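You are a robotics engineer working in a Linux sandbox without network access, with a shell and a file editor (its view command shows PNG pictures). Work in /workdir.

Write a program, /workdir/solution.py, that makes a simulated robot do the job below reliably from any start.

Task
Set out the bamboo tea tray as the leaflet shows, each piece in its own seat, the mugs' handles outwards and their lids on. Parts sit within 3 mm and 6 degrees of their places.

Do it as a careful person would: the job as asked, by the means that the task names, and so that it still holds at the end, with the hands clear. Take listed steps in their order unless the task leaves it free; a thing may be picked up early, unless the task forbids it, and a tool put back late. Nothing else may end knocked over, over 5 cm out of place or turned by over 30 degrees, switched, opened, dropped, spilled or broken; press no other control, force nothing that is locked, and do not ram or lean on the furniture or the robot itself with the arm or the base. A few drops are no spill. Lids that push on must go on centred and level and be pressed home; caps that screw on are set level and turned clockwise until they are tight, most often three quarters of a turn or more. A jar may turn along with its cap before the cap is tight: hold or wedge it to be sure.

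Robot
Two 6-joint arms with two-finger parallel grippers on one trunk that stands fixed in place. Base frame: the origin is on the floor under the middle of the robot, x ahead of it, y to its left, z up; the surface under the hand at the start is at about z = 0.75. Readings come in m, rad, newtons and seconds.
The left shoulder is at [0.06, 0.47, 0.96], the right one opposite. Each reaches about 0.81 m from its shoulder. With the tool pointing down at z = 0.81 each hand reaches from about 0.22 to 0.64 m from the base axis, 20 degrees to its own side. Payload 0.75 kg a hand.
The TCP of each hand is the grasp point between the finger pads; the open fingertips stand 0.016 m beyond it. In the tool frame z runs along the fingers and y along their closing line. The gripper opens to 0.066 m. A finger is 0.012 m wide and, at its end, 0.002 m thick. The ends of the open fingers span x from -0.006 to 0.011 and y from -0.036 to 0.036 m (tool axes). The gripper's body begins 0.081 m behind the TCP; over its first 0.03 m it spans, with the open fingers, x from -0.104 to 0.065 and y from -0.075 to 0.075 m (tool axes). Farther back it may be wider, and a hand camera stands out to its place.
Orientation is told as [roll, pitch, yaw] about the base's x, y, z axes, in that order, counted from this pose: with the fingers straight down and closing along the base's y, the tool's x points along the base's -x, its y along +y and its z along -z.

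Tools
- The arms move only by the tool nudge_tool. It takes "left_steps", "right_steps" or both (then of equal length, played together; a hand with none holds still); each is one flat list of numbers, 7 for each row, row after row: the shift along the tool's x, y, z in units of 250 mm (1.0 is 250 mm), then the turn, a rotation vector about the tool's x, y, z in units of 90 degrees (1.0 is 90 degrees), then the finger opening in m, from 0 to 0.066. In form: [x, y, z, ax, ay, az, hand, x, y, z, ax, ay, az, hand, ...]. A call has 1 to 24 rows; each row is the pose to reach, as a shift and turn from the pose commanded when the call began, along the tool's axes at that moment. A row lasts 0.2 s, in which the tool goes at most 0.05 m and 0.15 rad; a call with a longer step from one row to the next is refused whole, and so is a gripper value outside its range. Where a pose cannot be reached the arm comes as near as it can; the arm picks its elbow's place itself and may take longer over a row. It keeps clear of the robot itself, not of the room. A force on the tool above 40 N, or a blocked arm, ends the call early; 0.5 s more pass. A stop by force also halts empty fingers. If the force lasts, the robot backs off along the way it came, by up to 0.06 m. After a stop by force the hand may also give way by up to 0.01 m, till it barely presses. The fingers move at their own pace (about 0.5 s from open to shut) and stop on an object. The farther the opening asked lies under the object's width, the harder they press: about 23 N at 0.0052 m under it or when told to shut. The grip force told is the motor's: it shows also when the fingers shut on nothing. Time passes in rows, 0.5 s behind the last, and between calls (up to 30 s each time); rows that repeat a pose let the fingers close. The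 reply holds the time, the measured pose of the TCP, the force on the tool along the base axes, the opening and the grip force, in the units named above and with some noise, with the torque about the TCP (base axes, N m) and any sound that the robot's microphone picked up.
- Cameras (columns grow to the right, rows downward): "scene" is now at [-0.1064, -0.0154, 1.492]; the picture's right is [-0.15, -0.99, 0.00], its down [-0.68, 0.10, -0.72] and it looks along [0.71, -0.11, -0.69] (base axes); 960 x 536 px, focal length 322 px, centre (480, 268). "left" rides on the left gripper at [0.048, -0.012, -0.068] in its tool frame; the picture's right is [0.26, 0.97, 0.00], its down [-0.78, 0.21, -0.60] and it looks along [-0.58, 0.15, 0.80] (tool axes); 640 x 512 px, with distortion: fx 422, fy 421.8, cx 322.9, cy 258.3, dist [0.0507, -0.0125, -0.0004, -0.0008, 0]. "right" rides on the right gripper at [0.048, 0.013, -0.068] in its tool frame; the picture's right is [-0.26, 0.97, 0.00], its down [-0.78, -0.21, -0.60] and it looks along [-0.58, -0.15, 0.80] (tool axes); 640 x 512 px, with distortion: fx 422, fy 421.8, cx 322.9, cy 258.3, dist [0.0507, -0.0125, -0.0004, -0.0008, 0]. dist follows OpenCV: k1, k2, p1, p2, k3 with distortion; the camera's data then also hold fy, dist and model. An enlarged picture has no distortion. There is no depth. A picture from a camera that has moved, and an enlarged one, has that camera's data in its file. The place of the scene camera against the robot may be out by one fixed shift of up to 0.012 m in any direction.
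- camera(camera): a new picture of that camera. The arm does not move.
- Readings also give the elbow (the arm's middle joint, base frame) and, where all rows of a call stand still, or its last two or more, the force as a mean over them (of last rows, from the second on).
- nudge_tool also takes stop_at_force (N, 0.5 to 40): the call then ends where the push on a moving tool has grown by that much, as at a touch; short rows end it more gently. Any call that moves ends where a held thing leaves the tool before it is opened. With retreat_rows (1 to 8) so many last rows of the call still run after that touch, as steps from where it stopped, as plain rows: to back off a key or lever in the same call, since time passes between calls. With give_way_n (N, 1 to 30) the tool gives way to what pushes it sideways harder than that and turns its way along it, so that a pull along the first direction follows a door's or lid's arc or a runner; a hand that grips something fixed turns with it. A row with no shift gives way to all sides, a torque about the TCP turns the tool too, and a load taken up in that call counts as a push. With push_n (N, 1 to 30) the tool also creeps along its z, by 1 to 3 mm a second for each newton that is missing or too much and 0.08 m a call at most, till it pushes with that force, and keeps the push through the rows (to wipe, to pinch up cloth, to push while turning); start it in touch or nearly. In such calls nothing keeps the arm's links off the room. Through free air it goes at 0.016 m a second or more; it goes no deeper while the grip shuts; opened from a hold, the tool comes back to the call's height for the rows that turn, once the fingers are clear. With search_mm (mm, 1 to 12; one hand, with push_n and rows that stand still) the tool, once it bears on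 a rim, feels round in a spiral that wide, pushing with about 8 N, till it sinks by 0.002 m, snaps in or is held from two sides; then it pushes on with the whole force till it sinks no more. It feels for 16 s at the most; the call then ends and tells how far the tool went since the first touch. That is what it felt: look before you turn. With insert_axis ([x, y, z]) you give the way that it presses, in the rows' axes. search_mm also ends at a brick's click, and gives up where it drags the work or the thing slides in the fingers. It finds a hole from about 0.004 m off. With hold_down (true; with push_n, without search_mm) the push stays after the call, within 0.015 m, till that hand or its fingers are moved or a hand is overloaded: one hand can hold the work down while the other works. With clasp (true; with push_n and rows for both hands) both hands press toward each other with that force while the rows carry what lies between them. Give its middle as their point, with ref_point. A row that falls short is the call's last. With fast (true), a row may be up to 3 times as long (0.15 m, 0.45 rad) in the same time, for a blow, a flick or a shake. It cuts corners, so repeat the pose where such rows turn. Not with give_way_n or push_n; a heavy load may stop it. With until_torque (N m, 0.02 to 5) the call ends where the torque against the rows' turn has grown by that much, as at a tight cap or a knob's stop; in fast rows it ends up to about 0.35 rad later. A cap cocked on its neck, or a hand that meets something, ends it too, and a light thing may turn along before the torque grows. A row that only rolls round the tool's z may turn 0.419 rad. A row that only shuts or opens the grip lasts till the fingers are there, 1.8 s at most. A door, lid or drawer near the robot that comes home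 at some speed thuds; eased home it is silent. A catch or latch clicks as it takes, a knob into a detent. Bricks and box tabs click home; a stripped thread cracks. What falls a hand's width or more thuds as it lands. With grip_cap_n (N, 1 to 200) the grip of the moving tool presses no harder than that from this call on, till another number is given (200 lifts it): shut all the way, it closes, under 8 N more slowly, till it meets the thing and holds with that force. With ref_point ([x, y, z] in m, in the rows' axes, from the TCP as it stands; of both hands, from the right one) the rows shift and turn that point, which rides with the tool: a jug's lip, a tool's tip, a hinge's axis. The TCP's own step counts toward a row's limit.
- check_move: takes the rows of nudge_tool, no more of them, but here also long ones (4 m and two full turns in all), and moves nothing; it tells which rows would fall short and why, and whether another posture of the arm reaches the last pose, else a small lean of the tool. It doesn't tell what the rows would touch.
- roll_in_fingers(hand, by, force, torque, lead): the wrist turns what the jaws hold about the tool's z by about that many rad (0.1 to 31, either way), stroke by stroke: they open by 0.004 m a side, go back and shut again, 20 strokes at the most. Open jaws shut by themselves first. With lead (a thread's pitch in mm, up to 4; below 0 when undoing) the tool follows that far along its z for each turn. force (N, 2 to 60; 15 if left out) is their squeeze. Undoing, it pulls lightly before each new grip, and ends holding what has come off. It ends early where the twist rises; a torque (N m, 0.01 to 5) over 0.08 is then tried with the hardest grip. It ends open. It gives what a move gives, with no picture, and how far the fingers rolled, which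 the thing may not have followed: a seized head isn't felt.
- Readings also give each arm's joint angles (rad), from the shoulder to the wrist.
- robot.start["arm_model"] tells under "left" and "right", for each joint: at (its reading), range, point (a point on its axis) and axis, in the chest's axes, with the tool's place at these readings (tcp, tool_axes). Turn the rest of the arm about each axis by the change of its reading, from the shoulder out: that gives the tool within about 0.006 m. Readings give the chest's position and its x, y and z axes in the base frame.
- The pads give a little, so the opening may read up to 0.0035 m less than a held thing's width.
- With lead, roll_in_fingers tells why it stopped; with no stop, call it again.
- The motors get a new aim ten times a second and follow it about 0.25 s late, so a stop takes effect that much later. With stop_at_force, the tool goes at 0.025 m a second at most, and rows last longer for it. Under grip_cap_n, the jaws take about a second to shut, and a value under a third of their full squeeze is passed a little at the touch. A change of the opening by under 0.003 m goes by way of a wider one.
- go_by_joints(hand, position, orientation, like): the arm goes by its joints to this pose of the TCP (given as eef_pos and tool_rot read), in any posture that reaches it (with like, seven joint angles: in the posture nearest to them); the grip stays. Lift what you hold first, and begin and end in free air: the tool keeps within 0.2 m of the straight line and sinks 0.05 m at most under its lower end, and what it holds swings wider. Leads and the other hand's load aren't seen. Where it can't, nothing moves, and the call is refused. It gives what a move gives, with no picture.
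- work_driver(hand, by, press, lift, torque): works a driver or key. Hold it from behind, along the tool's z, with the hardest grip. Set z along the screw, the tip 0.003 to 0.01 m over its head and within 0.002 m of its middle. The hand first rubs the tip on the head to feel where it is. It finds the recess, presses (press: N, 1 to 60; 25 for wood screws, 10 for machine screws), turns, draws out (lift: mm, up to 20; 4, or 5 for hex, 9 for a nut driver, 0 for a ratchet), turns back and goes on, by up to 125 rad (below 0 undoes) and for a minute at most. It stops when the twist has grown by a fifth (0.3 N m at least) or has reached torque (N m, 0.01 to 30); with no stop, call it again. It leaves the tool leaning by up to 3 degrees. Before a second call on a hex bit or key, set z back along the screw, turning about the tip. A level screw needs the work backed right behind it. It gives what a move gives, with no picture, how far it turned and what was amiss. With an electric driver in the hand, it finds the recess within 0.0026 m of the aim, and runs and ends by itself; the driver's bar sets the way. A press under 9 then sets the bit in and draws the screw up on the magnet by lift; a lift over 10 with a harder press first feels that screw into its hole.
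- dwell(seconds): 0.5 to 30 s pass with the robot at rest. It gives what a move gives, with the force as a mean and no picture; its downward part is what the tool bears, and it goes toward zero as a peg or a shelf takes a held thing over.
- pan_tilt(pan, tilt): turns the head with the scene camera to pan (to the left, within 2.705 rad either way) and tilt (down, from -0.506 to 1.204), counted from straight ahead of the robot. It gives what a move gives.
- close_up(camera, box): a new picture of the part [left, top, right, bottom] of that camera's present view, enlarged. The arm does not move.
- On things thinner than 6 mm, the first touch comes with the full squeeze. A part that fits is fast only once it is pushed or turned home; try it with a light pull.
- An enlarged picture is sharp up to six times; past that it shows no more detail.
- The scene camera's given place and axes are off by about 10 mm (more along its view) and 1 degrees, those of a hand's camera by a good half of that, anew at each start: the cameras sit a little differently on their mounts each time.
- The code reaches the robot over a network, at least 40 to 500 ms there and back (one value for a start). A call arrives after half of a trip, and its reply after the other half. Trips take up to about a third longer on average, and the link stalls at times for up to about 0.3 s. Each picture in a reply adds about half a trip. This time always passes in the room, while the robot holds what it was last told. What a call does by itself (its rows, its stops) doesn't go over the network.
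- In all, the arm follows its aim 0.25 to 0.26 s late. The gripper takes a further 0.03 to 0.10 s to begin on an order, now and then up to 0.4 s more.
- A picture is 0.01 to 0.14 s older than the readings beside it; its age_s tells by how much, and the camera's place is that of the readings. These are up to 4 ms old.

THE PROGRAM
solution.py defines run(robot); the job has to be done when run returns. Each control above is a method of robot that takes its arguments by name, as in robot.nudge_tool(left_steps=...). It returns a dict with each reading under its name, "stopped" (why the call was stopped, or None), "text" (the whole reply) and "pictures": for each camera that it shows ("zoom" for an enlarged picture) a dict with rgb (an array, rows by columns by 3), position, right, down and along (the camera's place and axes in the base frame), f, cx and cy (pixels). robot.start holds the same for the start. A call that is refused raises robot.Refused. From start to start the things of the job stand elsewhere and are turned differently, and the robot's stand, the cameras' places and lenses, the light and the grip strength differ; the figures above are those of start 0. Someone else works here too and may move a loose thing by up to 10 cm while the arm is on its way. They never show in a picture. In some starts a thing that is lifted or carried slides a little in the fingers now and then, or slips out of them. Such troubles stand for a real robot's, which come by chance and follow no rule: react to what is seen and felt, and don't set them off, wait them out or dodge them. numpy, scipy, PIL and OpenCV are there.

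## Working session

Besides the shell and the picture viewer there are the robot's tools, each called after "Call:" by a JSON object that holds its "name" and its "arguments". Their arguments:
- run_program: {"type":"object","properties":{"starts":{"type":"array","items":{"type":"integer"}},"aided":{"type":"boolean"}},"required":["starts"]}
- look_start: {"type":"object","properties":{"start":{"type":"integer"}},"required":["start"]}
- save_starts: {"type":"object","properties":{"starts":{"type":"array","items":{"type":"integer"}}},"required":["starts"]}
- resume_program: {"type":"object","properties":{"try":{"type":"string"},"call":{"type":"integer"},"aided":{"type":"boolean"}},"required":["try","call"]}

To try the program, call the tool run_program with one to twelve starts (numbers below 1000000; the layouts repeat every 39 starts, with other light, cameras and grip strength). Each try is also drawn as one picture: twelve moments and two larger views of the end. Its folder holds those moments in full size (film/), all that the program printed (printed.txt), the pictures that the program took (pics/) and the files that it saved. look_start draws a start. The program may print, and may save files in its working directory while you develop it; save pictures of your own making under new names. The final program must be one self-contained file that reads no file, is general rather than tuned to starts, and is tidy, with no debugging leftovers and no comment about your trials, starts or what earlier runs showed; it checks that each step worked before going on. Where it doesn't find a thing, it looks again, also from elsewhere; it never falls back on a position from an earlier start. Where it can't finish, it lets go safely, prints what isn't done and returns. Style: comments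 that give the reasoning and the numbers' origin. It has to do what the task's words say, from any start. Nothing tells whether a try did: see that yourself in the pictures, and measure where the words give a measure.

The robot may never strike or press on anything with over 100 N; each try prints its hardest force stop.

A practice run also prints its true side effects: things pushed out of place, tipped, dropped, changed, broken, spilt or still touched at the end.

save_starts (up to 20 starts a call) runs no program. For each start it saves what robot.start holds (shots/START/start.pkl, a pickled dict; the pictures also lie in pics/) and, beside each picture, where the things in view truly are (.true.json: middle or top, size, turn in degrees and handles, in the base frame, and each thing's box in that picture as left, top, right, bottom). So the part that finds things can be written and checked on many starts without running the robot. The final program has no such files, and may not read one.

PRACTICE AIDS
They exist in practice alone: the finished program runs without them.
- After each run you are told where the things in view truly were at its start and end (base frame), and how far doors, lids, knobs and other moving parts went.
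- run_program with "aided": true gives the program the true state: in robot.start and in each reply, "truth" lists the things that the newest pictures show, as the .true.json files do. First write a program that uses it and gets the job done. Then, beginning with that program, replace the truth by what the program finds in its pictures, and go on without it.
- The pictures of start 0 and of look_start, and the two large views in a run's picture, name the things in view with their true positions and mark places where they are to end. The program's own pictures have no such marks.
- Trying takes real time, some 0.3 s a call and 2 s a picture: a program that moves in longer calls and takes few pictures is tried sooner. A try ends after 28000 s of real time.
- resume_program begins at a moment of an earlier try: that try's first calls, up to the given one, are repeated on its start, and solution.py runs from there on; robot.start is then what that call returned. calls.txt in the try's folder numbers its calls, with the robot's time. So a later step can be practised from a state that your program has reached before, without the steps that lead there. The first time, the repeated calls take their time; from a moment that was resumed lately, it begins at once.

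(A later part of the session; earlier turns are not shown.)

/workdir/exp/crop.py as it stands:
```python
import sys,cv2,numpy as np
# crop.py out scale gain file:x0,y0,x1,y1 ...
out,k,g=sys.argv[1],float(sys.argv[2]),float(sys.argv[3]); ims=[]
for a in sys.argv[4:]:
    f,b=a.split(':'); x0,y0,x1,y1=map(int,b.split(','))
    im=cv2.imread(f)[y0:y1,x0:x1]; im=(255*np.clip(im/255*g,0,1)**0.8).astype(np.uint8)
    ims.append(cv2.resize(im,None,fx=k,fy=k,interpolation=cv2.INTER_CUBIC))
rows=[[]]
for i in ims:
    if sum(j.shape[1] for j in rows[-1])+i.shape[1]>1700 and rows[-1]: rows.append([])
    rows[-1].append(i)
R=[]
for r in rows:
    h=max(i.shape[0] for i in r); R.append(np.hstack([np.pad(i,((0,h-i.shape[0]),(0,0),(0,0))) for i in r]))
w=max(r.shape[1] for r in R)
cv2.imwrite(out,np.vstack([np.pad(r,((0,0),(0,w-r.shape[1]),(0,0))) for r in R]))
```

View /workdir/tmp/a.png

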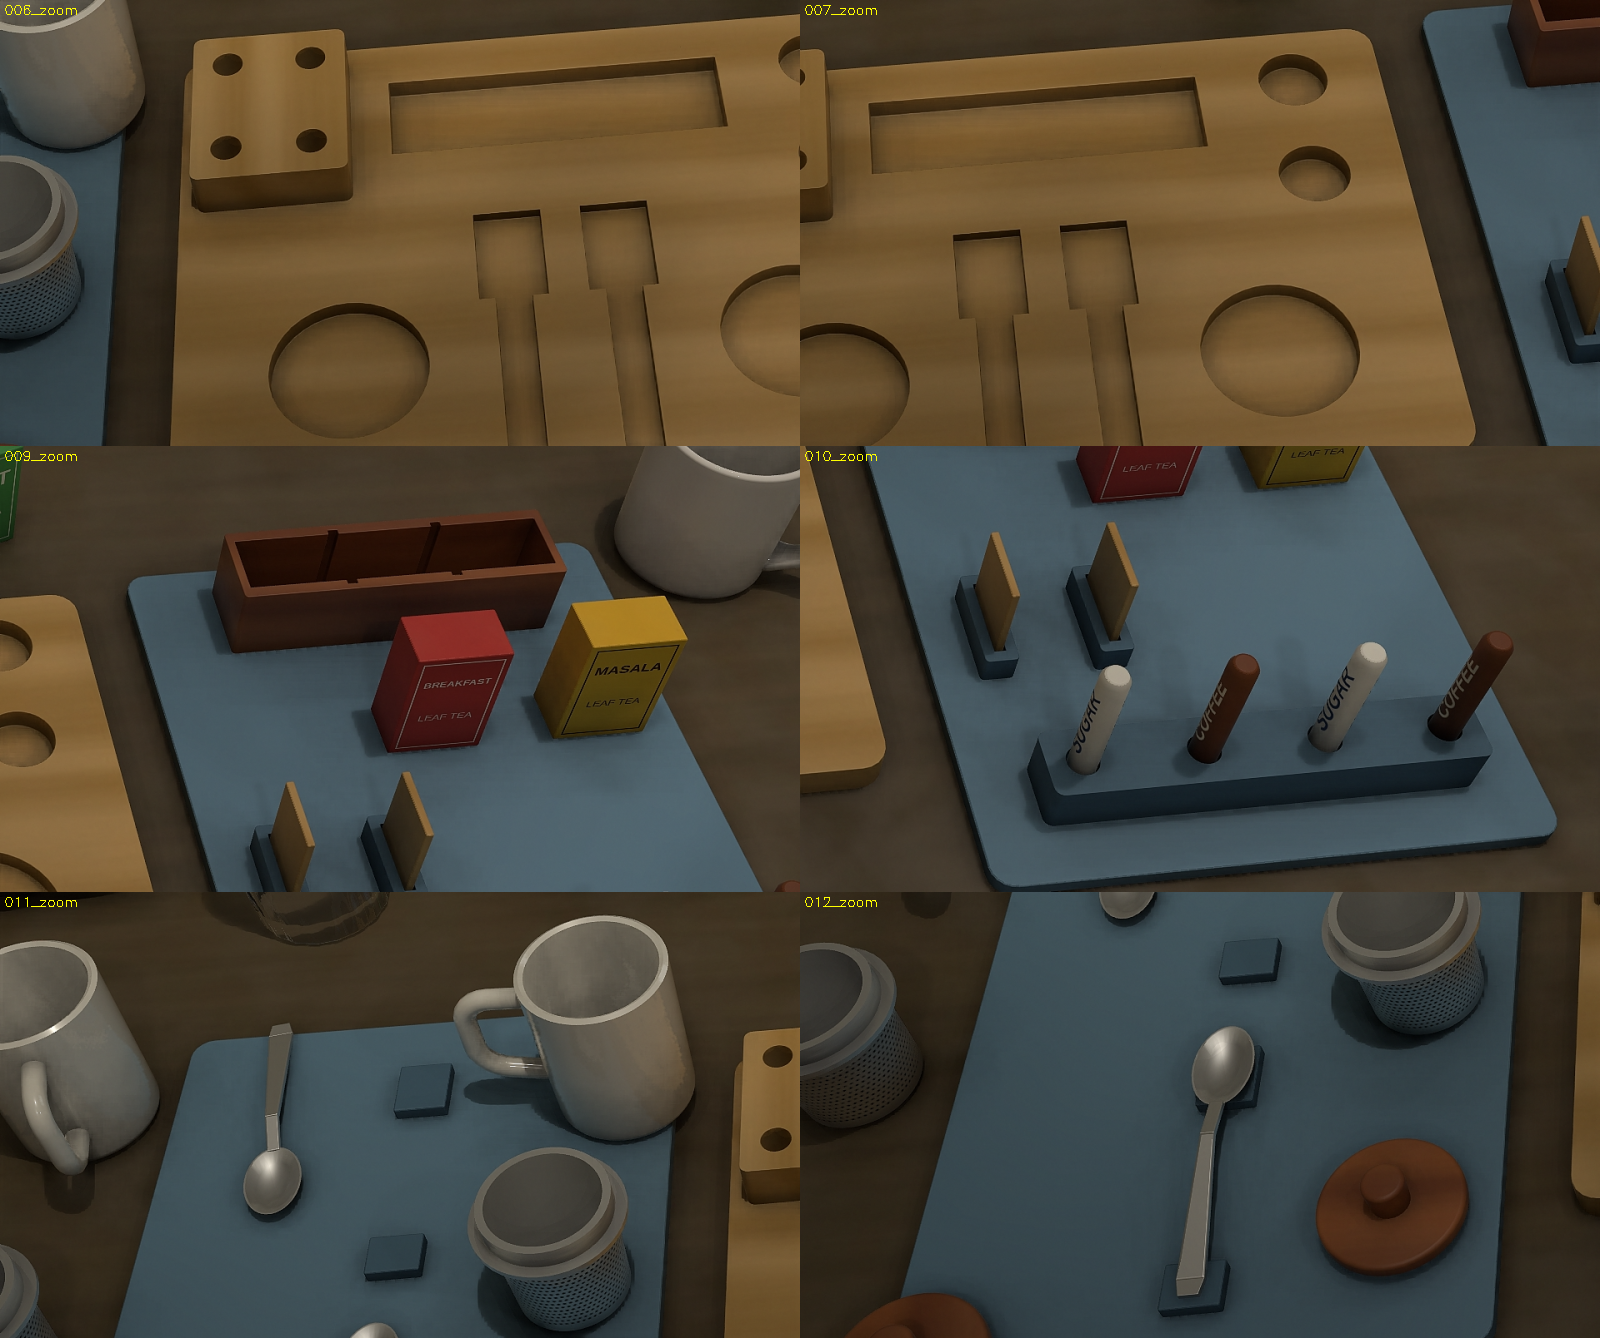

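```bash
cd /workdir; cat > exp/rect.py <<'E'
import json,cv2,numpy as np
def load(f):
    d=json.load(open(f+'.json')); d={k:np.array(v) if isinstance(v,list) else v for k,v in d.items()}; d['rgb']=cv2.imread(f+'.png')[...,::-1].copy(); return d
def back(p,u,v,z):
    r=p['along']+p['right']*(u-p['cx'])/p['f']+p['down']*(v-p['cy'])/p['f']; return p['position']+r*(z-p['position'][2])/r[2]
E
cat > tmp/a.py <<'E'
exec(open('exp/rect.py').read())
np.set_printoptions(precision=1,suppress=True)
D='runs/004_start2/pics/'; c=np.array([0.44,-0.045,0])
def show(f,off,z,name,pts):
    p=load(D+f); print(name,[tuple(((back(p,(u-off[0])*1.2,(v-off[1])*1.2,z)-c)[:2]*1000).round(1).tolist()) for u,v in pts])
A=('006_zoom',(0,0));B=('007_zoom',(800,0));C=('009_zoom',(0,446));E=('010_zoom',(800,446));F=('011_zoom',(0,892));G=('012_zoom',(800,892))
show(*A,.768,'edges left,far',[(178,250),(600,30)]); show(*B,.768,'right',[(1425,230)])
show(*A,.768,'org',[(389,84),(716,58),(727,126),(392,153)])
show(*A,.768,'spoon',[(473,215),(540,210),(549,293),(479,298),(496,298),(534,294),(580,206),(646,201),(659,283)])
show(*A,.768,'mugL',[(269,375),(429,366),(355,303),(343,438)])
show(*B,.768,'mugR',[(1200,350),(1360,355),(1272,285),(1288,416)])
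show(*B,.768,'milk',[(1259,80),(1327,80),(1290,55),(1296,105),(1279,173),(1350,173),(1312,146),(1317,201)])
show(*A,.79,'block',[(193,110),(347,100),(270,35),(270,172),(227,64),(310,58),(226,147),(311,141),(212,64),(243,64)])
show(*C,.798,'org',[(224,535),(537,511),(566,570),(243,596),(236,541),(531,519),(552,563),(250,586),(328,531),(338,530)])
show(*C,.758,'mat',[(135,610),(200,572),(700,770)]);show(*E,.758,'mat',[(1250,866),(950,720),(1500,710)])
for z in (.778,.783): show(*E,z,'rack',[(1045,765),(1485,725),(1270,777),(1083,765),(1204,753),(1325,742),(1445,732)])
show(*E,.758,'rackfoot',[(1260,809)])
for z in (.83,.84,.85): show(*E,z,'sticktop',[(1116,676),(1245,665),(1373,653),(1498,641),(1101,680),(1131,680)])
show(*E,.81,'div',[(995,534),(1015,597),(1112,524),(1134,586)])
show(*E,.77,'holder',[(955,578),(988,662),(1018,658),(1066,569),(1103,651),(1134,647)])
show(*F,.758,'matL',[(160,1170),(300,1033),(672,1200)])
show(*F,.764,'pads',[(403,1066),(453,1063),(446,1108),(395,1112),(373,1237),(426,1234),(418,1275),(364,1277)])
show(*G,.764,'pads',[(1228,941),(1281,938),(1274,977),(1220,980),(1168,1265),(1229,1261),(1222,1305),(1159,1309)])
show(*F,.843,'mug',[(514,975),(667,965),(530,975),(655,965)])
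show(*F,.822,'inf',[(484,1200),(613,1195),(495,1200),(603,1195)]);show(*F,.812,'flange',[(469,1220),(627,1205)])
show(*G,.77,'lid',[(1317,1215),(1468,1195)]);show(*G,.786,'knob',[(1364,1186),(1405,1182)])
show(*G,.774,'spoon',[(1230,1026),(1192,1072),(1254,1064),(1215,1103),(1208,1103),(1224,1105),(1201,1132),(1216,1133),(1176,1276),(1206,1277),(1178,1294),(1201,1294)])
E
python3 tmp/a.py; python3 exp/crop.py tmp/a.png 2 1.5 runs/004_start2/pics/011_zoom.png:530,10,860,310 runs/004_start2/pics/011_zoom.png:540,290,790,536 runs/004_start2/pics/012_zoom.png:410,140,580,520 runs/004_start9/pics/010_zoom.png:300,0,700,200 runs/004_start2/pics/012_zoom.png:600,280,830,480 runs/002_start0/pics/007_zoom.png:470,310,720,410
```

```text
edges left,far [(-3.0, 169.1), (112.3, -26.4)]
right [(-9.4, -169.4)]
org [(86.2, 75.2), (89.6, -79.5), (47.3, -79.2), (44.2, 74.7)]
spoon [(5.5, 39.7), (5.8, 9.9), (-39.6, 9.2), (-39.7, 39.3), (-40.3, 32.1), (-39.6, 15.7), (6.5, -8.0), (6.8, -37.5), (-38.3, -38.5)]
mugL [(-71.4, 128.4), (-72.6, 61.9), (-37.8, 92.3), (-104.5, 97.9)]
mugR [(-64.8, -61.5), (-73.0, -128.6), (-33.6, -97.1), (-100.5, -93.6)]
milk [(85.9, -109.1), (83.2, -141.1), (100.6, -126.2), (68.8, -124.0), (28.6, -109.8), (25.8, -141.9), (43.2, -127.4), (11.0, -124.3)]
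block [(58.4, 162.0), (58.6, 93.1), (101.7, 128.4), (19.6, 127.0), (85.1, 147.7), (85.6, 109.8), (35.5, 146.6), (35.8, 109.2), (85.7, 154.5), (84.5, 140.4)]
org [(119.4, -236.9), (122.8, -391.0), (83.0, -391.4), (79.2, -236.4), (115.0, -241.6), (117.7, -386.3), (88.0, -386.4), (85.3, -241.2), (117.9, -287.0), (118.2, -291.9)]
mat [(111.2, -197.7), (134.0, -235.0), (-8.9, -433.9)]
mat [(-174.9, -304.7), (-97.3, -201.9), (-111.9, -434.4)]
rack [(-134.0, -228.3), (-130.5, -412.3), (-147.1, -316.5), (-135.3, -243.5), (-133.9, -293.8), (-132.9, -344.3), (-132.4, -394.7)]
rack [(-137.0, -226.4), (-133.5, -409.1), (-149.9, -314.0), (-138.2, -241.5), (-136.8, -291.4), (-135.9, -341.6), (-135.4, -391.7)]
rackfoot [(-149.9, -317.4)]
sticktop [(-128.0, -246.7), (-127.2, -297.9), (-125.9, -349.4), (-124.5, -400.1), (-129.3, -240.4), (-130.3, -251.9)]
sticktop [(-134.5, -242.3), (-133.7, -292.8), (-132.4, -343.4), (-131.0, -393.4), (-135.8, -236.1), (-136.7, -247.5)]
sticktop [(-141.0, -238.0), (-140.2, -287.7), (-138.9, -337.5), (-137.6, -386.7), (-142.2, -231.9), (-143.2, -243.0)]
div [(-40.6, -225.5), (-73.5, -225.4), (-39.5, -276.1), (-72.1, -275.7)]
holder [(-32.8, -217.5), (-77.6, -220.8), (-76.7, -234.0), (-32.1, -267.3), (-76.2, -270.9), (-75.3, -284.7)]
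matL [(67.7, 431.3), (149.0, 383.3), (30.5, 197.3)]
pads [(117.5, 328.0), (117.4, 304.7), (89.2, 304.1), (88.7, 327.3), (16.0, 325.8), (15.7, 302.8), (-6.6, 303.0), (-5.7, 326.2)]
pads [(15.9, 325.7), (15.6, 302.5), (-5.8, 302.5), (-5.5, 325.8), (-143.3, 323.6), (-143.6, 300.0), (-162.5, 299.7), (-162.1, 323.6)]
mug [(94.3, 255.6), (94.8, 189.2), (93.7, 248.6), (95.3, 194.5)]
inf [(-14.3, 260.1), (-16.1, 207.5), (-14.7, 255.6), (-15.8, 211.6)]
flange [(-16.3, 268.4), (-13.8, 203.8)]
lid [(-129.5, 266.3), (-125.5, 207.5)]
knob [(-127.6, 244.6), (-127.1, 228.8)]
spoon [(-37.7, 313.6), (-59.8, 325.6), (-58.0, 300.6), (-76.0, 313.6), (-75.7, 316.5), (-77.2, 309.8), (-89.5, 317.0), (-90.5, 310.8), (-154.0, 315.7), (-155.4, 304.1), (-161.8, 313.5), (-162.5, 304.8)]
```

View /workdir/tmp/a.png

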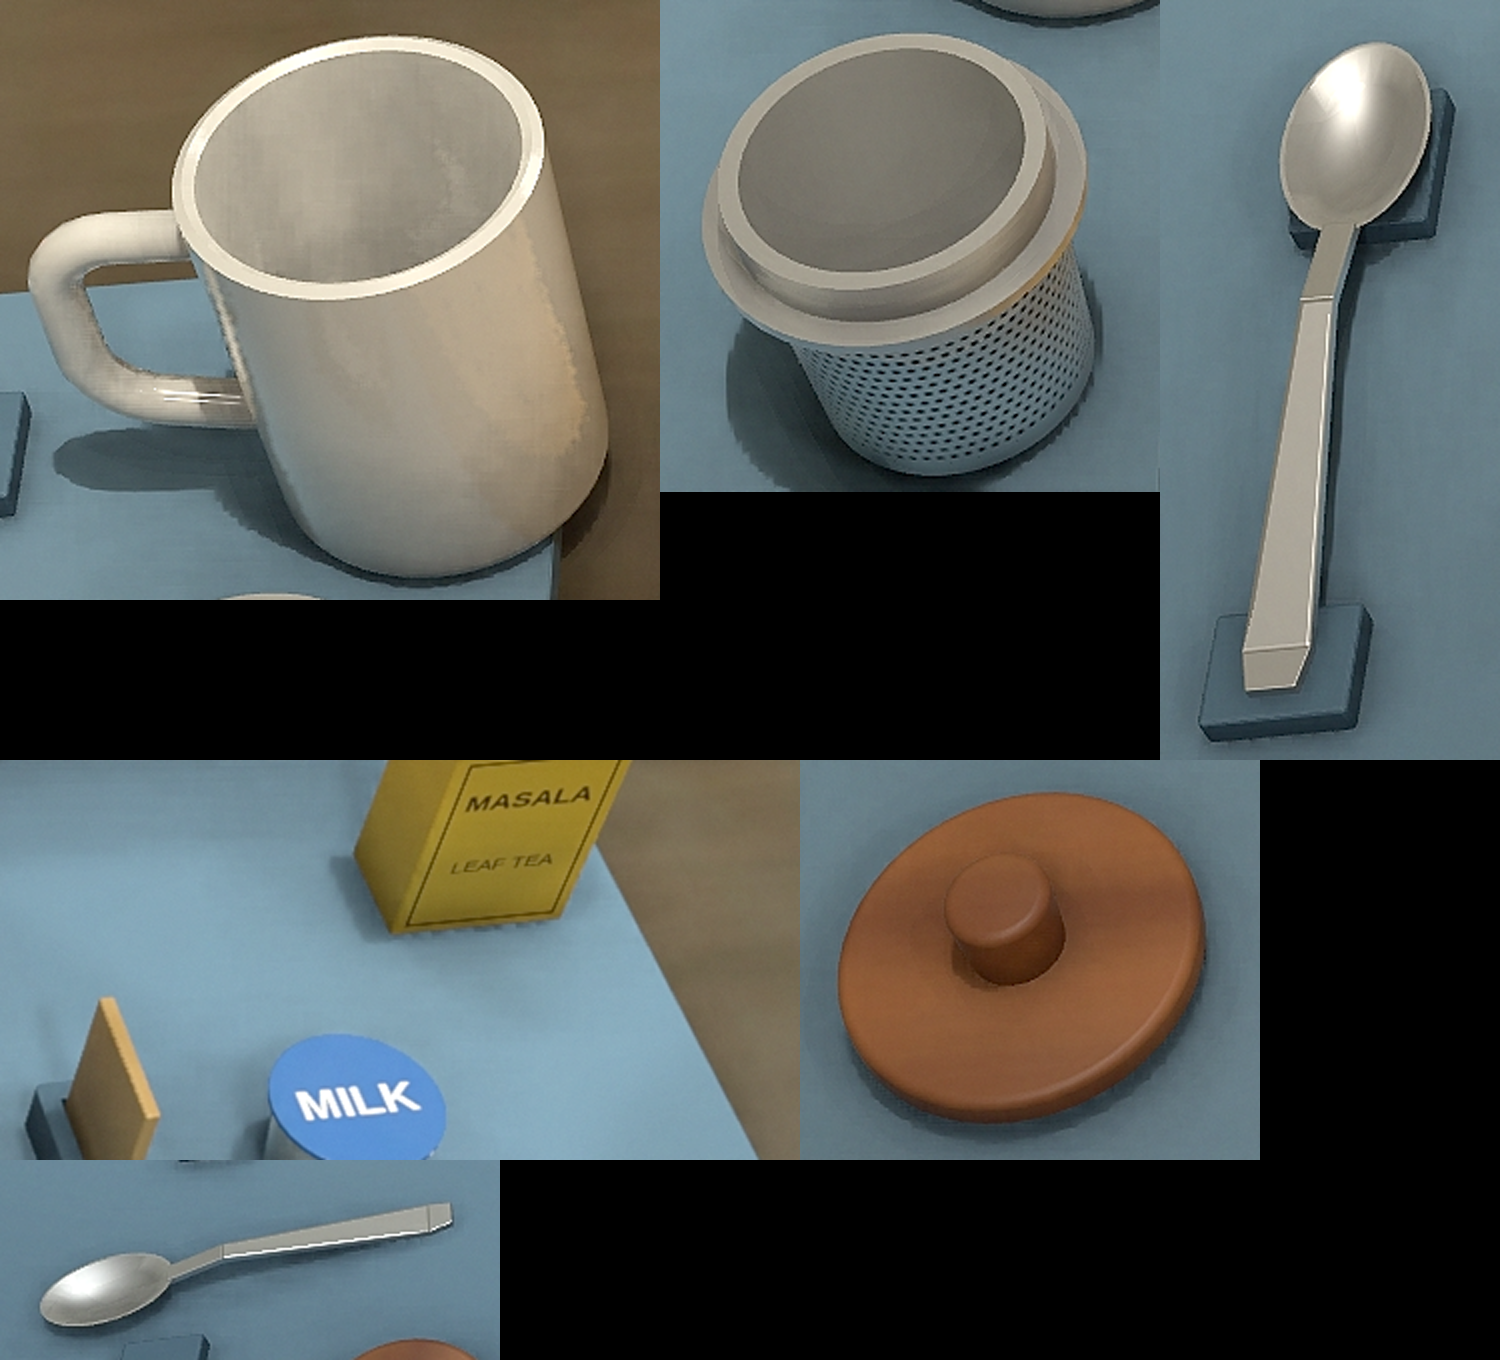

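```bash
cd /workdir; cat > src/a_geom.py <<'E'
import itertools

import cv2
import numpy as np
from scipy.spatial import Delaunay
from scipy.spatial.transform import Rotation

MM = 0.001
DEG = np.pi / 180
X, Y, Z = np.eye(3)
TABLE_Z = 0.75
SIDES = ("left", "right")


# --------------------------------------------------------------------------
# Rigid motions.  A pose is a 4x4 matrix; a twist is (turn, shift) in the base
# frame, so that a point p moves by turn x p + shift.
# --------------------------------------------------------------------------

def turn(vector):
    return cv2.Rodrigues(np.asarray(vector, float))[0]


def turn_vector(rot):
    return Rotation.from_matrix(rot).as_rotvec()


def turn_angle(a, b):
    """The angle between the orientations of two poses."""
    return float(np.arccos(np.clip((np.sum(a[:3, :3] * b[:3, :3]) - 1) / 2, -1, 1)))


def pose_of(rot=None, pos=None):
    pose = np.eye(4)
    if rot is not None:
        pose[:3, :3] = rot
    if pos is not None:
        pose[:3, 3] = pos
    return pose


def inv(pose):
    out = np.zeros_like(pose)
    out[..., :3, :3] = np.swapaxes(pose[..., :3, :3], -1, -2)
    out[..., :3, 3] = -np.einsum("...ij,...j->...i", out[..., :3, :3], pose[..., :3, 3])
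    out[..., 3, 3] = 1
    return out


def apply(pose, points):
    return points @ pose[:3, :3].T + pose[:3, 3]


def shifted(pose, shift):
    out = pose.copy()
    out[..., :3, 3] += shift
    return out


def small_pose(six):
    """The pose of a turn (first three numbers) and a shift (last three)."""
    return pose_of(turn(six[:3]), six[3:])


def six_of(pose):
    return np.concatenate([turn_vector(pose[:3, :3]), pose[:3, 3]])


def between(a, b, part):
    """The pose at that part of the straight way from a to b."""
    rot = a[:3, :3] @ turn(part * turn_vector(a[:3, :3].T @ b[:3, :3]))
    return pose_of(rot, a[:3, 3] + part * (b[:3, 3] - a[:3, 3]))


def skew(v):
    return np.array([[0, -v[2], v[1]], [v[2], 0, -v[0]], [-v[1], v[0], 0]])


def twist_map(pose):
    """Maps a small turn and shift along a pose's own axes to a base twist."""
    rot = pose[:3, :3]
    out = np.zeros((6, 6))
    out[:3, :3] = out[3:, 3:] = rot
    out[3:, :3] = skew(pose[:3, 3]) @ rot
    return out


def unit(v):
    return v / (np.linalg.norm(v, axis=-1, keepdims=True) + 1e-12)


def wrapped(angle):
    return (angle + np.pi) % (2 * np.pi) - np.pi


def upright_turn(axis):
    """The least turn that brings an axis onto the vertical."""
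    cross = np.cross(axis, Z)
    if np.linalg.norm(cross) < 1e-6:
        return np.eye(3) if axis[2] > 0 else turn(np.pi * X)
    return turn(unit(cross) * np.arccos(np.clip(axis[2], -1, 1)))


E
cat > src/c_mesh.py <<'E'
# --------------------------------------------------------------------------
# Surfaces.  A patch is (corners, colour): a flat convex polygon in mm whose
# corners run counter-clockwise as seen from outside.
# --------------------------------------------------------------------------

def circle(x, y, radius, count=36):
    a = np.arange(count) * 2 * np.pi / count
    return np.column_stack([x + radius * np.cos(a), y + radius * np.sin(a)])


def oblong(x, y, size_x, size_y, corner=0.0):
    """A rectangle about (x, y), with rounded corners if asked."""
    points = []
    for k, (sx, sy) in enumerate([(1, 1), (-1, 1), (-1, -1), (1, -1)]):
        middle = np.array([x + sx * (size_x / 2 - corner), y + sy * (size_y / 2 - corner)])
        for a in (k + np.linspace(0, 1, 5 if corner else 1)) * np.pi / 2:
            points.append(middle + corner * np.array([np.cos(a), np.sin(a)]))
    return np.array(points)


def at_height(outline, z):
    return np.column_stack([outline, np.full(len(outline), float(z))])


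def lofted(rings, colour, capped=True):
    """The skin over a row of rings with equally many corners, lowest first."""
    patches = []
    for k, (low, high) in enumerate(zip(rings, rings[1:])):
        paint = colour[k] if isinstance(colour, list) else colour
        for i in range(len(low)):
            j = (i + 1) % len(low)
            patches.append((np.array([low[i], low[j], high[j], high[i]]), paint))
    if capped:
        ends = (colour[0], colour[-1]) if isinstance(colour, list) else (colour, colour)
        patches += [(rings[0][::-1], ends[0]), (rings[-1], ends[1])]
    return patches


def block(low, high, colour):
    low, high = np.array(low, float), np.array(high, float)
    outline = oblong(*(low + high)[:2] / 2, *(high - low)[:2])
    return lofted([at_height(outline, low[2]), at_height(outline, high[2])], colour)


def turned(profile, colour, count=36):
    """A solid of revolution; the (radius, z) profile runs from the foot over the top."""
    return lofted([at_height(circle(0, 0, r, count), z) for r, z in profile], colour)


def encloses(outline, points):
    contour = outline.astype(np.float32)
    return np.array([cv2.pointPolygonTest(contour, (float(x), float(y)), False) > 0
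                     for x, y in points])


def subdivided(outline, step):
    ends = np.roll(outline, -1, axis=0)
    return np.vstack([np.linspace(a, b, int(np.linalg.norm(b - a) / step) + 1, endpoint=False)
                      for a, b in zip(outline, ends)])


def flat_face(outline, holes, z, colour):
    """A level face with holes.  Rims are cut finely enough to be Delaunay edges."""
    points = np.vstack([outline] + holes)
    triangles = points[Delaunay(points).simplices]
    middles = triangles.mean(axis=1)
    keep = encloses(outline, middles)
    for hole in holes:
        keep &= ~encloses(hole, middles)
    return [(at_height(t, z), colour) for t in triangles[keep]]


def slab(outline, low, high, colour, pockets=(), step=20.0):
    """A plate with pockets, each an (outline, height of the floor)."""
    outline = subdivided(outline, step)
    pockets = [(subdivided(rim, step), floor) for rim, floor in pockets]
    patches = lofted([at_height(outline, low), at_height(outline, high)], colour, False)
    patches += flat_face(outline, [rim for rim, _ in pockets], high, colour)
    patches += [(corners[::-1], colour) for corners, _ in flat_face(outline, [], low, colour)]
    for rim, floor in pockets:
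        # Less light reaches into a pocket, and the less the deeper it is.
        dim = np.exp(-0.15 - 0.02 * (high - floor))
        paint = tuple(dim * c for c in colour)
        patches += lofted([at_height(rim, high), at_height(rim, floor)], paint, False)
        patches += flat_face(rim, [], floor, paint)
    return patches


def tube(path, radius, colour, count=14):
    """A round bar along a path in the x-z plane."""
    path = np.array(path, float)
    rings = []
    for (x, z), (tx, tz) in zip(path, unit(np.gradient(path, axis=0))):
        across = circle(0, 0, radius, count)
        rings.append([x, 0, z] + across[:, :1] * [tz, 0, -tx] + across[:, 1:] * Y)
    return lofted(rings, colour)


def moved(patches, rot=np.eye(3), shift=(0, 0, 0)):
    order = 1 if np.linalg.det(rot) > 0 else -1
    return [((corners @ rot.T + shift)[::order], colour) for corners, colour in patches]


class Mesh:
    """Triangles in metres, with the edges at which a picture can show a step."""

    CREASE = np.cos(50 * DEG)

    def __init__(self, patches):
        corners, colours = [], []
        for polygon, colour in patches:
            for k in range(1, len(polygon) - 1):
                corners.append([polygon[0], polygon[k], polygon[k + 1]])
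                colours.append(colour)
        corners = np.array(corners, float)
        normals = np.cross(corners[:, 1] - corners[:, 0], corners[:, 2] - corners[:, 0])
        areas = np.linalg.norm(normals, axis=1) / 2
        solid = areas > 1e-6
        self.areas = areas[solid] * MM ** 2
        self.normals = unit(normals[solid])
        self.colours = np.array(colours, float)[solid]
        points, index = np.unique(corners[solid].reshape(-1, 3).round(4) + 0.0, axis=0,
                                  return_inverse=True)
        self.points = points * MM
        self.triangles = index.reshape(-1, 3)
        self.middle = (self.points.min(axis=0) + self.points.max(axis=0)) / 2
        self.radius = np.linalg.norm(self.points - self.middle, axis=1).max()
        sides = {}
        for face, (a, b, c) in enumerate(self.triangles.tolist()):
            for pair in ((a, b), (b, c), (c, a)):
                sides.setdefault((min(pair), max(pair)), []).append(face)
        shared = [(pair, faces) for pair, faces in sides.items() if len(faces) == 2]
        edges = np.array([pair for pair, _ in shared])
        faces = np.array([faces for _, faces in shared])
        bend = np.sum(self.normals[faces[:, 0]] * self.normals[faces[:, 1]], axis=1)
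        repaint = np.any(self.colours[faces[:, 0]] != self.colours[faces[:, 1]], axis=1)
        keep = (bend < 0.9999) | repaint
        self.edges, self.edge_faces = edges[keep], faces[keep]
        self.creased = ((bend < self.CREASE) | repaint)[keep]

    def surface_points(self, spacing):
        """Points spread over the surface about that far apart."""
        rng = np.random.default_rng(0)
        count = int(6 * self.areas.sum() / spacing ** 2) + 50
        corners = self.points[self.triangles[rng.choice(len(self.areas), count,
                                                        p=self.areas / self.areas.sum())]]
        points = np.vstack([self.points,
                            np.einsum("nk,nkj->nj", rng.dirichlet([1, 1, 1], count), corners)])
        return points[np.unique(np.round(points / spacing), axis=0, return_index=True)[1]]


class Body:
    """A mesh at a pose.  `sway` maps a change of the estimated state to its twist."""

    def __init__(self, name, mesh, pose=None, veil=False):
        self.name, self.mesh, self.veil = name, mesh, veil
        self.pose = np.eye(4) if pose is None else pose
        self.sway = None


E
cat > src/d_view.py <<'E'
# --------------------------------------------------------------------------
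# Pictures: what the models should look like, and where their edges really are.
# --------------------------------------------------------------------------

class View:
    """An undistorted picture.  The pose's columns are its right, down and along."""

    def __init__(self, picture, camera):
        self.camera = camera
        axes = np.column_stack([picture["right"], picture["down"], picture["along"]])
        self.told = pose_of(Rotation.from_matrix(axes).as_matrix(), picture["position"])
        self.pose = self.told.copy()
        self.sway = None
        self.focal = float(picture["f"])
        self.centre = np.array([picture["cx"], picture["cy"]], float)
        rgb = np.ascontiguousarray(picture["rgb"])
        if picture.get("dist") is not None:
            lens = np.array([[self.focal, 0, self.centre[0]],
                             [0, picture.get("fy", self.focal), self.centre[1]], [0, 0, 1]])
            ideal = lens.copy()
            ideal[1, 1] = self.focal
            rgb = cv2.undistort(rgb, lens, np.array(picture["dist"], float), None, ideal)
        else:
            self.centre -= 0.5  # told from the picture's corner; used from the first pixel's middle
        self.rgb = rgb
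        self.size = np.array(rgb.shape[1::-1])
        self._soft = None

    @property
    def soft(self):
        if self._soft is None:
            self._soft = cv2.GaussianBlur(self.rgb.astype(np.float32), (0, 0), 0.7)
        return self._soft

    def local(self, points):
        return (points - self.pose[:3, 3]) @ self.pose[:3, :3]

    def pixels(self, points):
        local = self.local(points)
        return self.centre + self.focal * local[..., :2] / np.maximum(local[..., 2:], 1e-4)

    def rays(self, pixels):
        """The directions through pixels in the camera's axes, of depth one."""
        flat = (pixels - self.centre) / self.focal
        return np.concatenate([flat, np.ones(flat.shape[:-1] + (1,))], axis=-1)

    def on_level(self, pixels, z):
        rays = self.rays(np.asarray(pixels, float)) @ self.pose[:3, :3].T
        return self.pose[:3, 3] + rays * (z - self.pose[2, 3]) / rays[..., 2:]

    def inside(self, pixels, border=0.0):
        return np.all((pixels >= border) & (pixels <= self.size - 1 - border), axis=-1)

    def sample(self, pixels, image=None):
        """Colours at an (n, m, 2) array of places."""
        return cv2.remap(self.soft if image is None else image, pixels.astype(np.float32), None,
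                         cv2.INTER_LINEAR, borderMode=cv2.BORDER_REPLICATE)


class Sight:
    """The faces that a view has in front of it, ready for casting rays."""

    def __init__(self, view, bodies):
        self.view, self.bodies = view, bodies
        corners, owners, colours = [np.zeros((0, 3, 3))], [np.zeros(0, int)], [np.zeros((0, 3))]
        for index, body in enumerate(bodies):
            mesh = body.mesh
            middle = view.local(apply(body.pose, mesh.middle))
            if middle[2] > 1.5 * mesh.radius:
                spread = 1.6 * view.focal * mesh.radius / (middle[2] - mesh.radius)
                if not view.inside(view.centre + view.focal * middle[:2] / middle[2], -spread):
                    continue
            relative = inv(view.pose) @ body.pose
            local = apply(relative, mesh.points)[mesh.triangles]
            facing = np.sum(mesh.normals @ relative[:3, :3].T * local[:, 0], axis=1) < 0
            facing &= local[:, :, 2].max(axis=1) > 0.004
            corners.append(local[facing])
            owners.append(np.full(facing.sum(), index))
            # The light comes from above: upright faces show about 0.6 of a level one.
            lit = 0.6 + 0.4 * np.maximum(mesh.normals[facing] @ body.pose[2, :3], -0.3)
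            colours.append(mesh.colours[facing] * lit[:, None])
        self.corners, self.owners = np.vstack(corners), np.concatenate(owners)
        self.colours = np.vstack(colours)
        depth = self.corners[:, :, 2:]
        flat = view.centre + view.focal * self.corners[:, :, :2] / np.maximum(depth, 1e-4)
        near = depth.min(axis=1) < 0.002
        self.low = np.where(near, -1e9, flat.min(axis=1)).astype(np.float32)
        self.high = np.where(near, 1e9, flat.max(axis=1)).astype(np.float32)

    def cast(self, pixels):
        """Depth, owner (-1 for none) and expected colour of what each pixel shows."""
        depth = np.full(len(pixels), np.inf)
        owner = np.full(len(pixels), -1)
        colour = np.tile(np.array(COUNTER, float), (len(pixels), 1))
        flat = pixels.astype(np.float32)
        pairs = [np.zeros((2, 0), int)]
        for part in np.array_split(np.argsort(flat[:, 0]), len(flat) // 150 + 1):
            if not len(part):
                continue
            faces = np.flatnonzero(np.all((self.low <= flat[part].max(axis=0))
                                          & (self.high >= flat[part].min(axis=0)), axis=1))
            u, v = flat[part, :1], flat[part, 1:]
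            low, high = self.low[faces], self.high[faces]
            i, j = np.nonzero((u >= low[:, 0]) & (u <= high[:, 0])
                              & (v >= low[:, 1]) & (v <= high[:, 1]))
            pairs.append(np.array([part[i], faces[j]]))
        ray, face = np.hstack(pairs)
        way = self.view.rays(pixels)[ray]
        a, b, c = np.moveaxis(self.corners[face], 1, 0)
        bc = np.cross(b, c)
        parts = [np.einsum("ij,ij->i", way, side) for side in (bc, np.cross(c, a), np.cross(a, b))]
        hit = (parts[0] <= 0) & (parts[1] <= 0) & (parts[2] <= 0) & (sum(parts) < 0)
        far = np.einsum("ij,ij->i", a, bc)[hit] / sum(parts)[hit]
        order = np.argsort(-far)
        order = order[far[order] > 0.004]
        ray, face = ray[hit][order], face[hit][order]
        depth[ray], owner[ray], colour[ray] = far[order], self.owners[face], self.colours[face]
        return depth, owner, colour


def outline_points(view, body, spacing, most):
    """Points along a body's creases and outlines, with their normals in the picture."""
    mesh = body.mesh
    eye = apply(inv(body.pose), view.pose[:3, 3])
    facing = np.sum(mesh.normals * (eye - mesh.points[mesh.triangles[:, 0]]), axis=1) > 0
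    first, second = facing[mesh.edge_faces].T
    index = np.flatnonzero((first != second) | (mesh.creased & first))
    ends = apply(body.pose, mesh.points[mesh.edges[index]])
    ahead = view.local(ends)[:, :, 2].min(axis=1) > 0.012
    index, ends = index[ahead], ends[ahead]
    flat = view.pixels(ends)
    near = np.all((flat.max(axis=1) > 0) & (flat.min(axis=1) < view.size), axis=1)
    index, ends, flat = index[near], ends[near], flat[near]
    way = flat[:, 1] - flat[:, 0]
    length = np.minimum(np.linalg.norm(way, axis=1), view.size[0])
    total = np.cumsum(length)
    if not len(total):
        return np.zeros((0, 3)), np.zeros((0, 2)), index
    step = max(spacing, total[-1] / most)
    marks = np.arange(step / 2, total[-1], step)
    edge = np.searchsorted(total, marks)
    part = 1 - (total[edge] - marks) / length[edge]
    points = ends[edge, 0] + part[:, None] * (ends[edge, 1] - ends[edge, 0])
    return points, unit(way[edge][:, ::-1] * [1, -1]), index[edge]


def brightness_and_hue(logs):
    """Splits log colours into brightness and two numbers that shade leaves alone."""
    return logs.mean(axis=-1), np.stack([(logs[..., 0] - logs[..., 2]) / 2 ** 0.5,
                                         (2 * logs[..., 1] - logs[..., 0] - logs[..., 2]) / 6 ** 0.5],
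                                        axis=-1)


def log_colour(rgb):
    return np.log(np.maximum(rgb, 0) + 8.0)  # the offset calms the grain in dark places


class Edges:
    """The visible edge points of some bodies in one view."""

    def __init__(self, view, targets, bodies, spacing=5.0, most=500):
        self.view = view
        sight = Sight(view, bodies)
        found = [outline_points(view, body, spacing, most) for body in targets]
        points, normals, index = (np.concatenate(part) for part in zip(*found))
        target = np.concatenate([np.full(len(f[0]), k) for k, f in enumerate(found)])
        pixels = view.pixels(points)
        keep = np.flatnonzero(view.inside(pixels, 4))
        depth = view.local(points[keep])[:, 2]
        keep = keep[sight.cast(pixels[keep])[0] > depth - 0.7 * MM]
        offsets = 1.3 * normals[keep]
        _, owner, colour = sight.cast(np.vstack([pixels[keep] - offsets, pixels[keep] + offsets]))
        veiled = np.array([body.veil for body in bodies] + [False])[owner].reshape(2, -1).any(axis=0)
        before, after = log_colour(colour).reshape(2, -1, 3)
        shown = ~veiled & (np.abs(after - before).max(axis=1) > 0.02)
        # Two like faces of one body, one behind the other, still part at an outline.
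        shown |= ~veiled & (np.ptp(owner.reshape(2, -1), axis=0) != 0)
        keep = keep[shown]
        self.points, self.normals, self.pixels = points[keep], normals[keep], pixels[keep]
        self.target, self.index = target[keep], index[keep]
        self.step_light, self.step_hue = brightness_and_hue((after - before)[shown])

    def __len__(self):
        return len(self.points)

    def likeness(self, before, after, rows=slice(None)):
        """How well the step between two colours suits each edge's expected one (0 to 1)."""
        light, hue = brightness_and_hue(log_colour(after) - log_colour(before))
        want_light, want_hue = self.step_light[rows, None], self.step_hue[rows, None]
        wanted = np.linalg.norm(want_hue, axis=-1)
        strength = np.sqrt(light ** 2 + 2.5 * np.sum(hue ** 2, axis=-1))
        # Blur and colour cast scale a change of hue, so its direction counts, not its size.
        along = np.sum(hue * unit(want_hue), axis=-1)
        stray = np.linalg.norm(hue - np.clip(along, 0.25 * wanted, 1.3 * wanted)[..., None]
                               * unit(want_hue), axis=-1)
        fit = 1 / (1 + (stray / (0.05 + 0.10 * wanted + 0.10 * np.abs(light))) ** 2)
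        # Shadows can reverse a step in brightness, but seldom a large one.
        fit *= np.where(light * want_light < 0, 0.15 + 0.7 * np.exp(-np.abs(want_light) / 0.2)
                        + 0.5 * np.minimum(wanted, 0.5), 1.0).clip(0, 1)
        return fit * strength ** 2 / (strength ** 2 + 0.07 ** 2)

    def best_shift(self, rows, covariance):
        """The shift of some edge points in the picture that suits it best."""
        rows = rows[np.linspace(0, len(rows) - 1, min(len(rows), 110)).astype(int)]
        spread = np.sqrt(np.diag(covariance))
        reach = np.minimum(3 * spread + 2, 90)
        pitch = max(1.5, np.sqrt(reach.prod()) / 13)
        image = cv2.GaussianBlur(self.view.soft, (0, 0), 0.45 * pitch)
        axes = [np.arange(-(r // pitch), r // pitch + 1) * pitch for r in reach]
        shifts = np.stack(np.meshgrid(*axes), axis=-1).reshape(-1, 2)
        places = self.pixels[rows, None] + shifts
        across = (0.8 + 0.7 * pitch) * self.normals[rows, None]
        score = self.likeness(self.view.sample(places - across, image),
                              self.view.sample(places + across, image), rows)
        score = np.where(self.view.inside(places), score, score.mean()).mean(axis=0)
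        unlikely = np.sum(shifts @ np.linalg.inv(covariance + np.eye(2)) * shifts, axis=1)
        return shifts[np.argmax(score - 0.004 * unlikely)], pitch

    def search(self, shifts, reach):
        """Steps in colour along each normal: their offsets and their likeness, best first."""
        marks = np.arange(-reach - 3, reach + 3.1, 0.5)
        middle = self.pixels + shifts
        tangents = self.normals[:, ::-1] * [1, -1]
        line = middle[:, None] + marks[None, :, None] * self.normals[:, None]
        profile = sum(self.view.sample(line + k * tangents[:, None]) for k in (-1.5, 0, 1.5)) / 3
        slope = np.linalg.norm(profile[:, 2:] - profile[:, :-2], axis=-1)[:, 3:-3]
        like = self.likeness(profile[:, :-8], profile[:, 8:])[:, 1:-1]
        left, mid, right = slope[:, :-2], slope[:, 1:-1], slope[:, 2:]
        # A step is as wide as the blur; a shadow's edge or the wood's grain is wider.
        like *= (mid > left) & (mid >= right) & self.view.inside(line[:, 5:-5], 2)
        offsets = marks[5:-5] + 0.25 * (left - right) / np.minimum(left - 2 * mid + right, -1e-6)
        offsets += np.sum(shifts * self.normals, axis=1)[:, None]
        best = np.argsort(-like, axis=1)[:, :5]
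        self.offsets = np.take_along_axis(offsets, best, axis=1)
        self.likes = np.take_along_axis(like, best, axis=1)

    def gradients(self, directions):
        """How far each point moves along a direction of the picture, per twist of its body."""
        local = self.view.local(self.points)
        flat = local[:, :2] / local[:, 2:]
        way = np.column_stack([directions, -np.sum(directions * flat, axis=1)])
        way = (way * self.view.focal / local[:, 2:]) @ self.view.pose[:3, :3].T
        return np.hstack([np.cross(self.points, way), way])

    def matches(self, expected, spread):
        """Each point's offset to its likeliest step, and the trust in it (0 to 1)."""
        weights = self.likes * np.exp(-0.5 * ((self.offsets - expected[:, None])
                                              / np.reshape(spread, (-1, 1))) ** 2)
        best = np.argmax(weights, axis=1)
        rows = np.arange(len(best))
        top = weights[rows, best]
        return self.offsets[rows, best], top / (weights.sum(axis=1) + 0.25)


E
cat > exp/dev.py <<'E'
import json,pickle,glob,os,sys,time
def src(*names):
    for n in names: exec(compile(open('/workdir/src/'+n+'.py').read(),n,'exec'),globals())
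def load(f):
    import cv2,numpy as np
    f=f[:-4] if f.endswith('.png') else f
    d=json.load(open(f+'.json')); d={k:np.array(v) if isinstance(v,list) else v for k,v in d.items()}; d['rgb']=cv2.imread(f+'.png')[...,::-1].copy(); return d
def draw(view,targets,bodies,k=1,gain=1.6,crop=None,spacing=3):
    im=(255*np.clip(view.rgb/255*gain,0,1)**0.8).astype(np.uint8)[...,::-1].copy()
    im=cv2.resize(im,None,fx=k,fy=k,interpolation=cv2.INTER_CUBIC)
    e=Edges(view,targets,bodies,spacing,3000)
    if len(e):
        e.search(np.zeros((len(e),2)),3); off,w=e.matches(np.zeros(len(e)),1.0)
        for p,ww in zip((e.pixels+0.5)*k-0.5,w): cv2.circle(im,(int(round(p[0])),int(round(p[1]))),0 if k<2 else 1,(0,255,0) if ww>0.35 else (255,0,255),-1)
        if crop:
            a=np.maximum((e.pixels.min(0)-crop)*k,0).astype(int); b=((e.pixels.max(0)+crop)*k).astype(int); im=im[a[1]:b[1],a[0]:b[0]]
    return im
def sheet(out,ims,W=1700):
    rows=[[]]
    for i in ims:
        if sum(j.shape[1] for j in rows[-1])+i.shape[1]>W and rows[-1]: rows.append([])
        rows[-1].append(i)
    R=[]
    for r in rows:
        h=max(i.shape[0] for i in r); R.append(np.hstack([np.pad(i,((0,h-i.shape[0]),(0,2),(0,0))) for i in r]))
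    w=max(r.shape[1] for r in R)
    cv2.imwrite(out,np.vstack([np.pad(r,((0,2),(0,w-r.shape[1]),(0,0))) for r in R]))
E
python3 - <<'E'
import cv2,numpy as np
for st in (2,9,18):
  D=f'/workdir/runs/004_start{st}/pics/'
  print(st,[ (n,cv2.imread(D+f+'_zoom.png')[int(v*1.2)-3:int(v*1.2)+3,int(u*1.2)-3:int(u*1.2)+3].mean((0,1))[::-1].round().astype(int).tolist()) for n,f,u,v in [('tray','006',400,230),('table','006',560,15),('mat','009',500,380),('red','009',455,190),('yel','009',630,175),('org','009',400,140),('white','010',316,230),('coffee','010',445,219),('mug','011',620,160),('inf','011',540,368),('lid','012',630,330),('spoon','012',395,340)]])
im=cv2.imread('/workdir/runs/002_start0/pics/006_zoom.png')
print([(n,im[v-2:v+2,u-2:u+2].mean((0,1))[::-1].round().tolist()) for n,u,v in [('green',232,163),('milk',400,290),('milkside',400,303),('mat',350,220),('tray',110,290),('table',560,200),('yel',660,380),('red',75,52)]])
E
```

```text
2 [('tray', [114, 85, 45]), ('table', [61, 49, 33]), ('mat', [79, 98, 108]), ('red', [139, 45, 39]), ('yel', [169, 126, 35]), ('org', [65, 36, 23]), ('white', [169, 161, 144]), ('coffee', [88, 55, 39]), ('mug', [102, 93, 78]), ('inf', [60, 58, 52]), ('lid', [87, 50, 28]), ('spoon', [103, 99, 90])]
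9 [('tray', [113, 90, 49]), ('table', [68, 59, 42]), ('mat', [59, 79, 92]), ('red', [44, 54, 59]), ('yel', [58, 51, 37]), ('org', [48, 25, 11]), ('white', [66, 88, 100]), ('coffee', [66, 87, 98]), ('mug', [60, 53, 38]), ('inf', [59, 80, 88]), ('lid', [36, 30, 21]), ('spoon', [35, 47, 54])]
18 [('tray', [119, 96, 54]), ('table', [54, 44, 28]), ('mat', [81, 109, 121]), ('red', [87, 33, 28]), ('yel', [135, 109, 38]), ('org', [71, 96, 105]), ('white', [65, 87, 96]), ('coffee', [68, 91, 101]), ('mug', [50, 67, 72]), ('inf', [62, 85, 93]), ('lid', [48, 42, 29]), ('spoon', [52, 71, 79])]
[('green', [53.0, 106.0, 58.0]), ('milk', [46.0, 83.0, 137.0]), ('milkside', [51.0, 61.0, 65.0]), ('mat', [72.0, 98.0, 114.0]), ('tray', [134.0, 111.0, 71.0]), ('table', [68.0, 60.0, 46.0]), ('yel', [169.0, 136.0, 38.0]), ('red', [126.0, 43.0, 39.0])]
```

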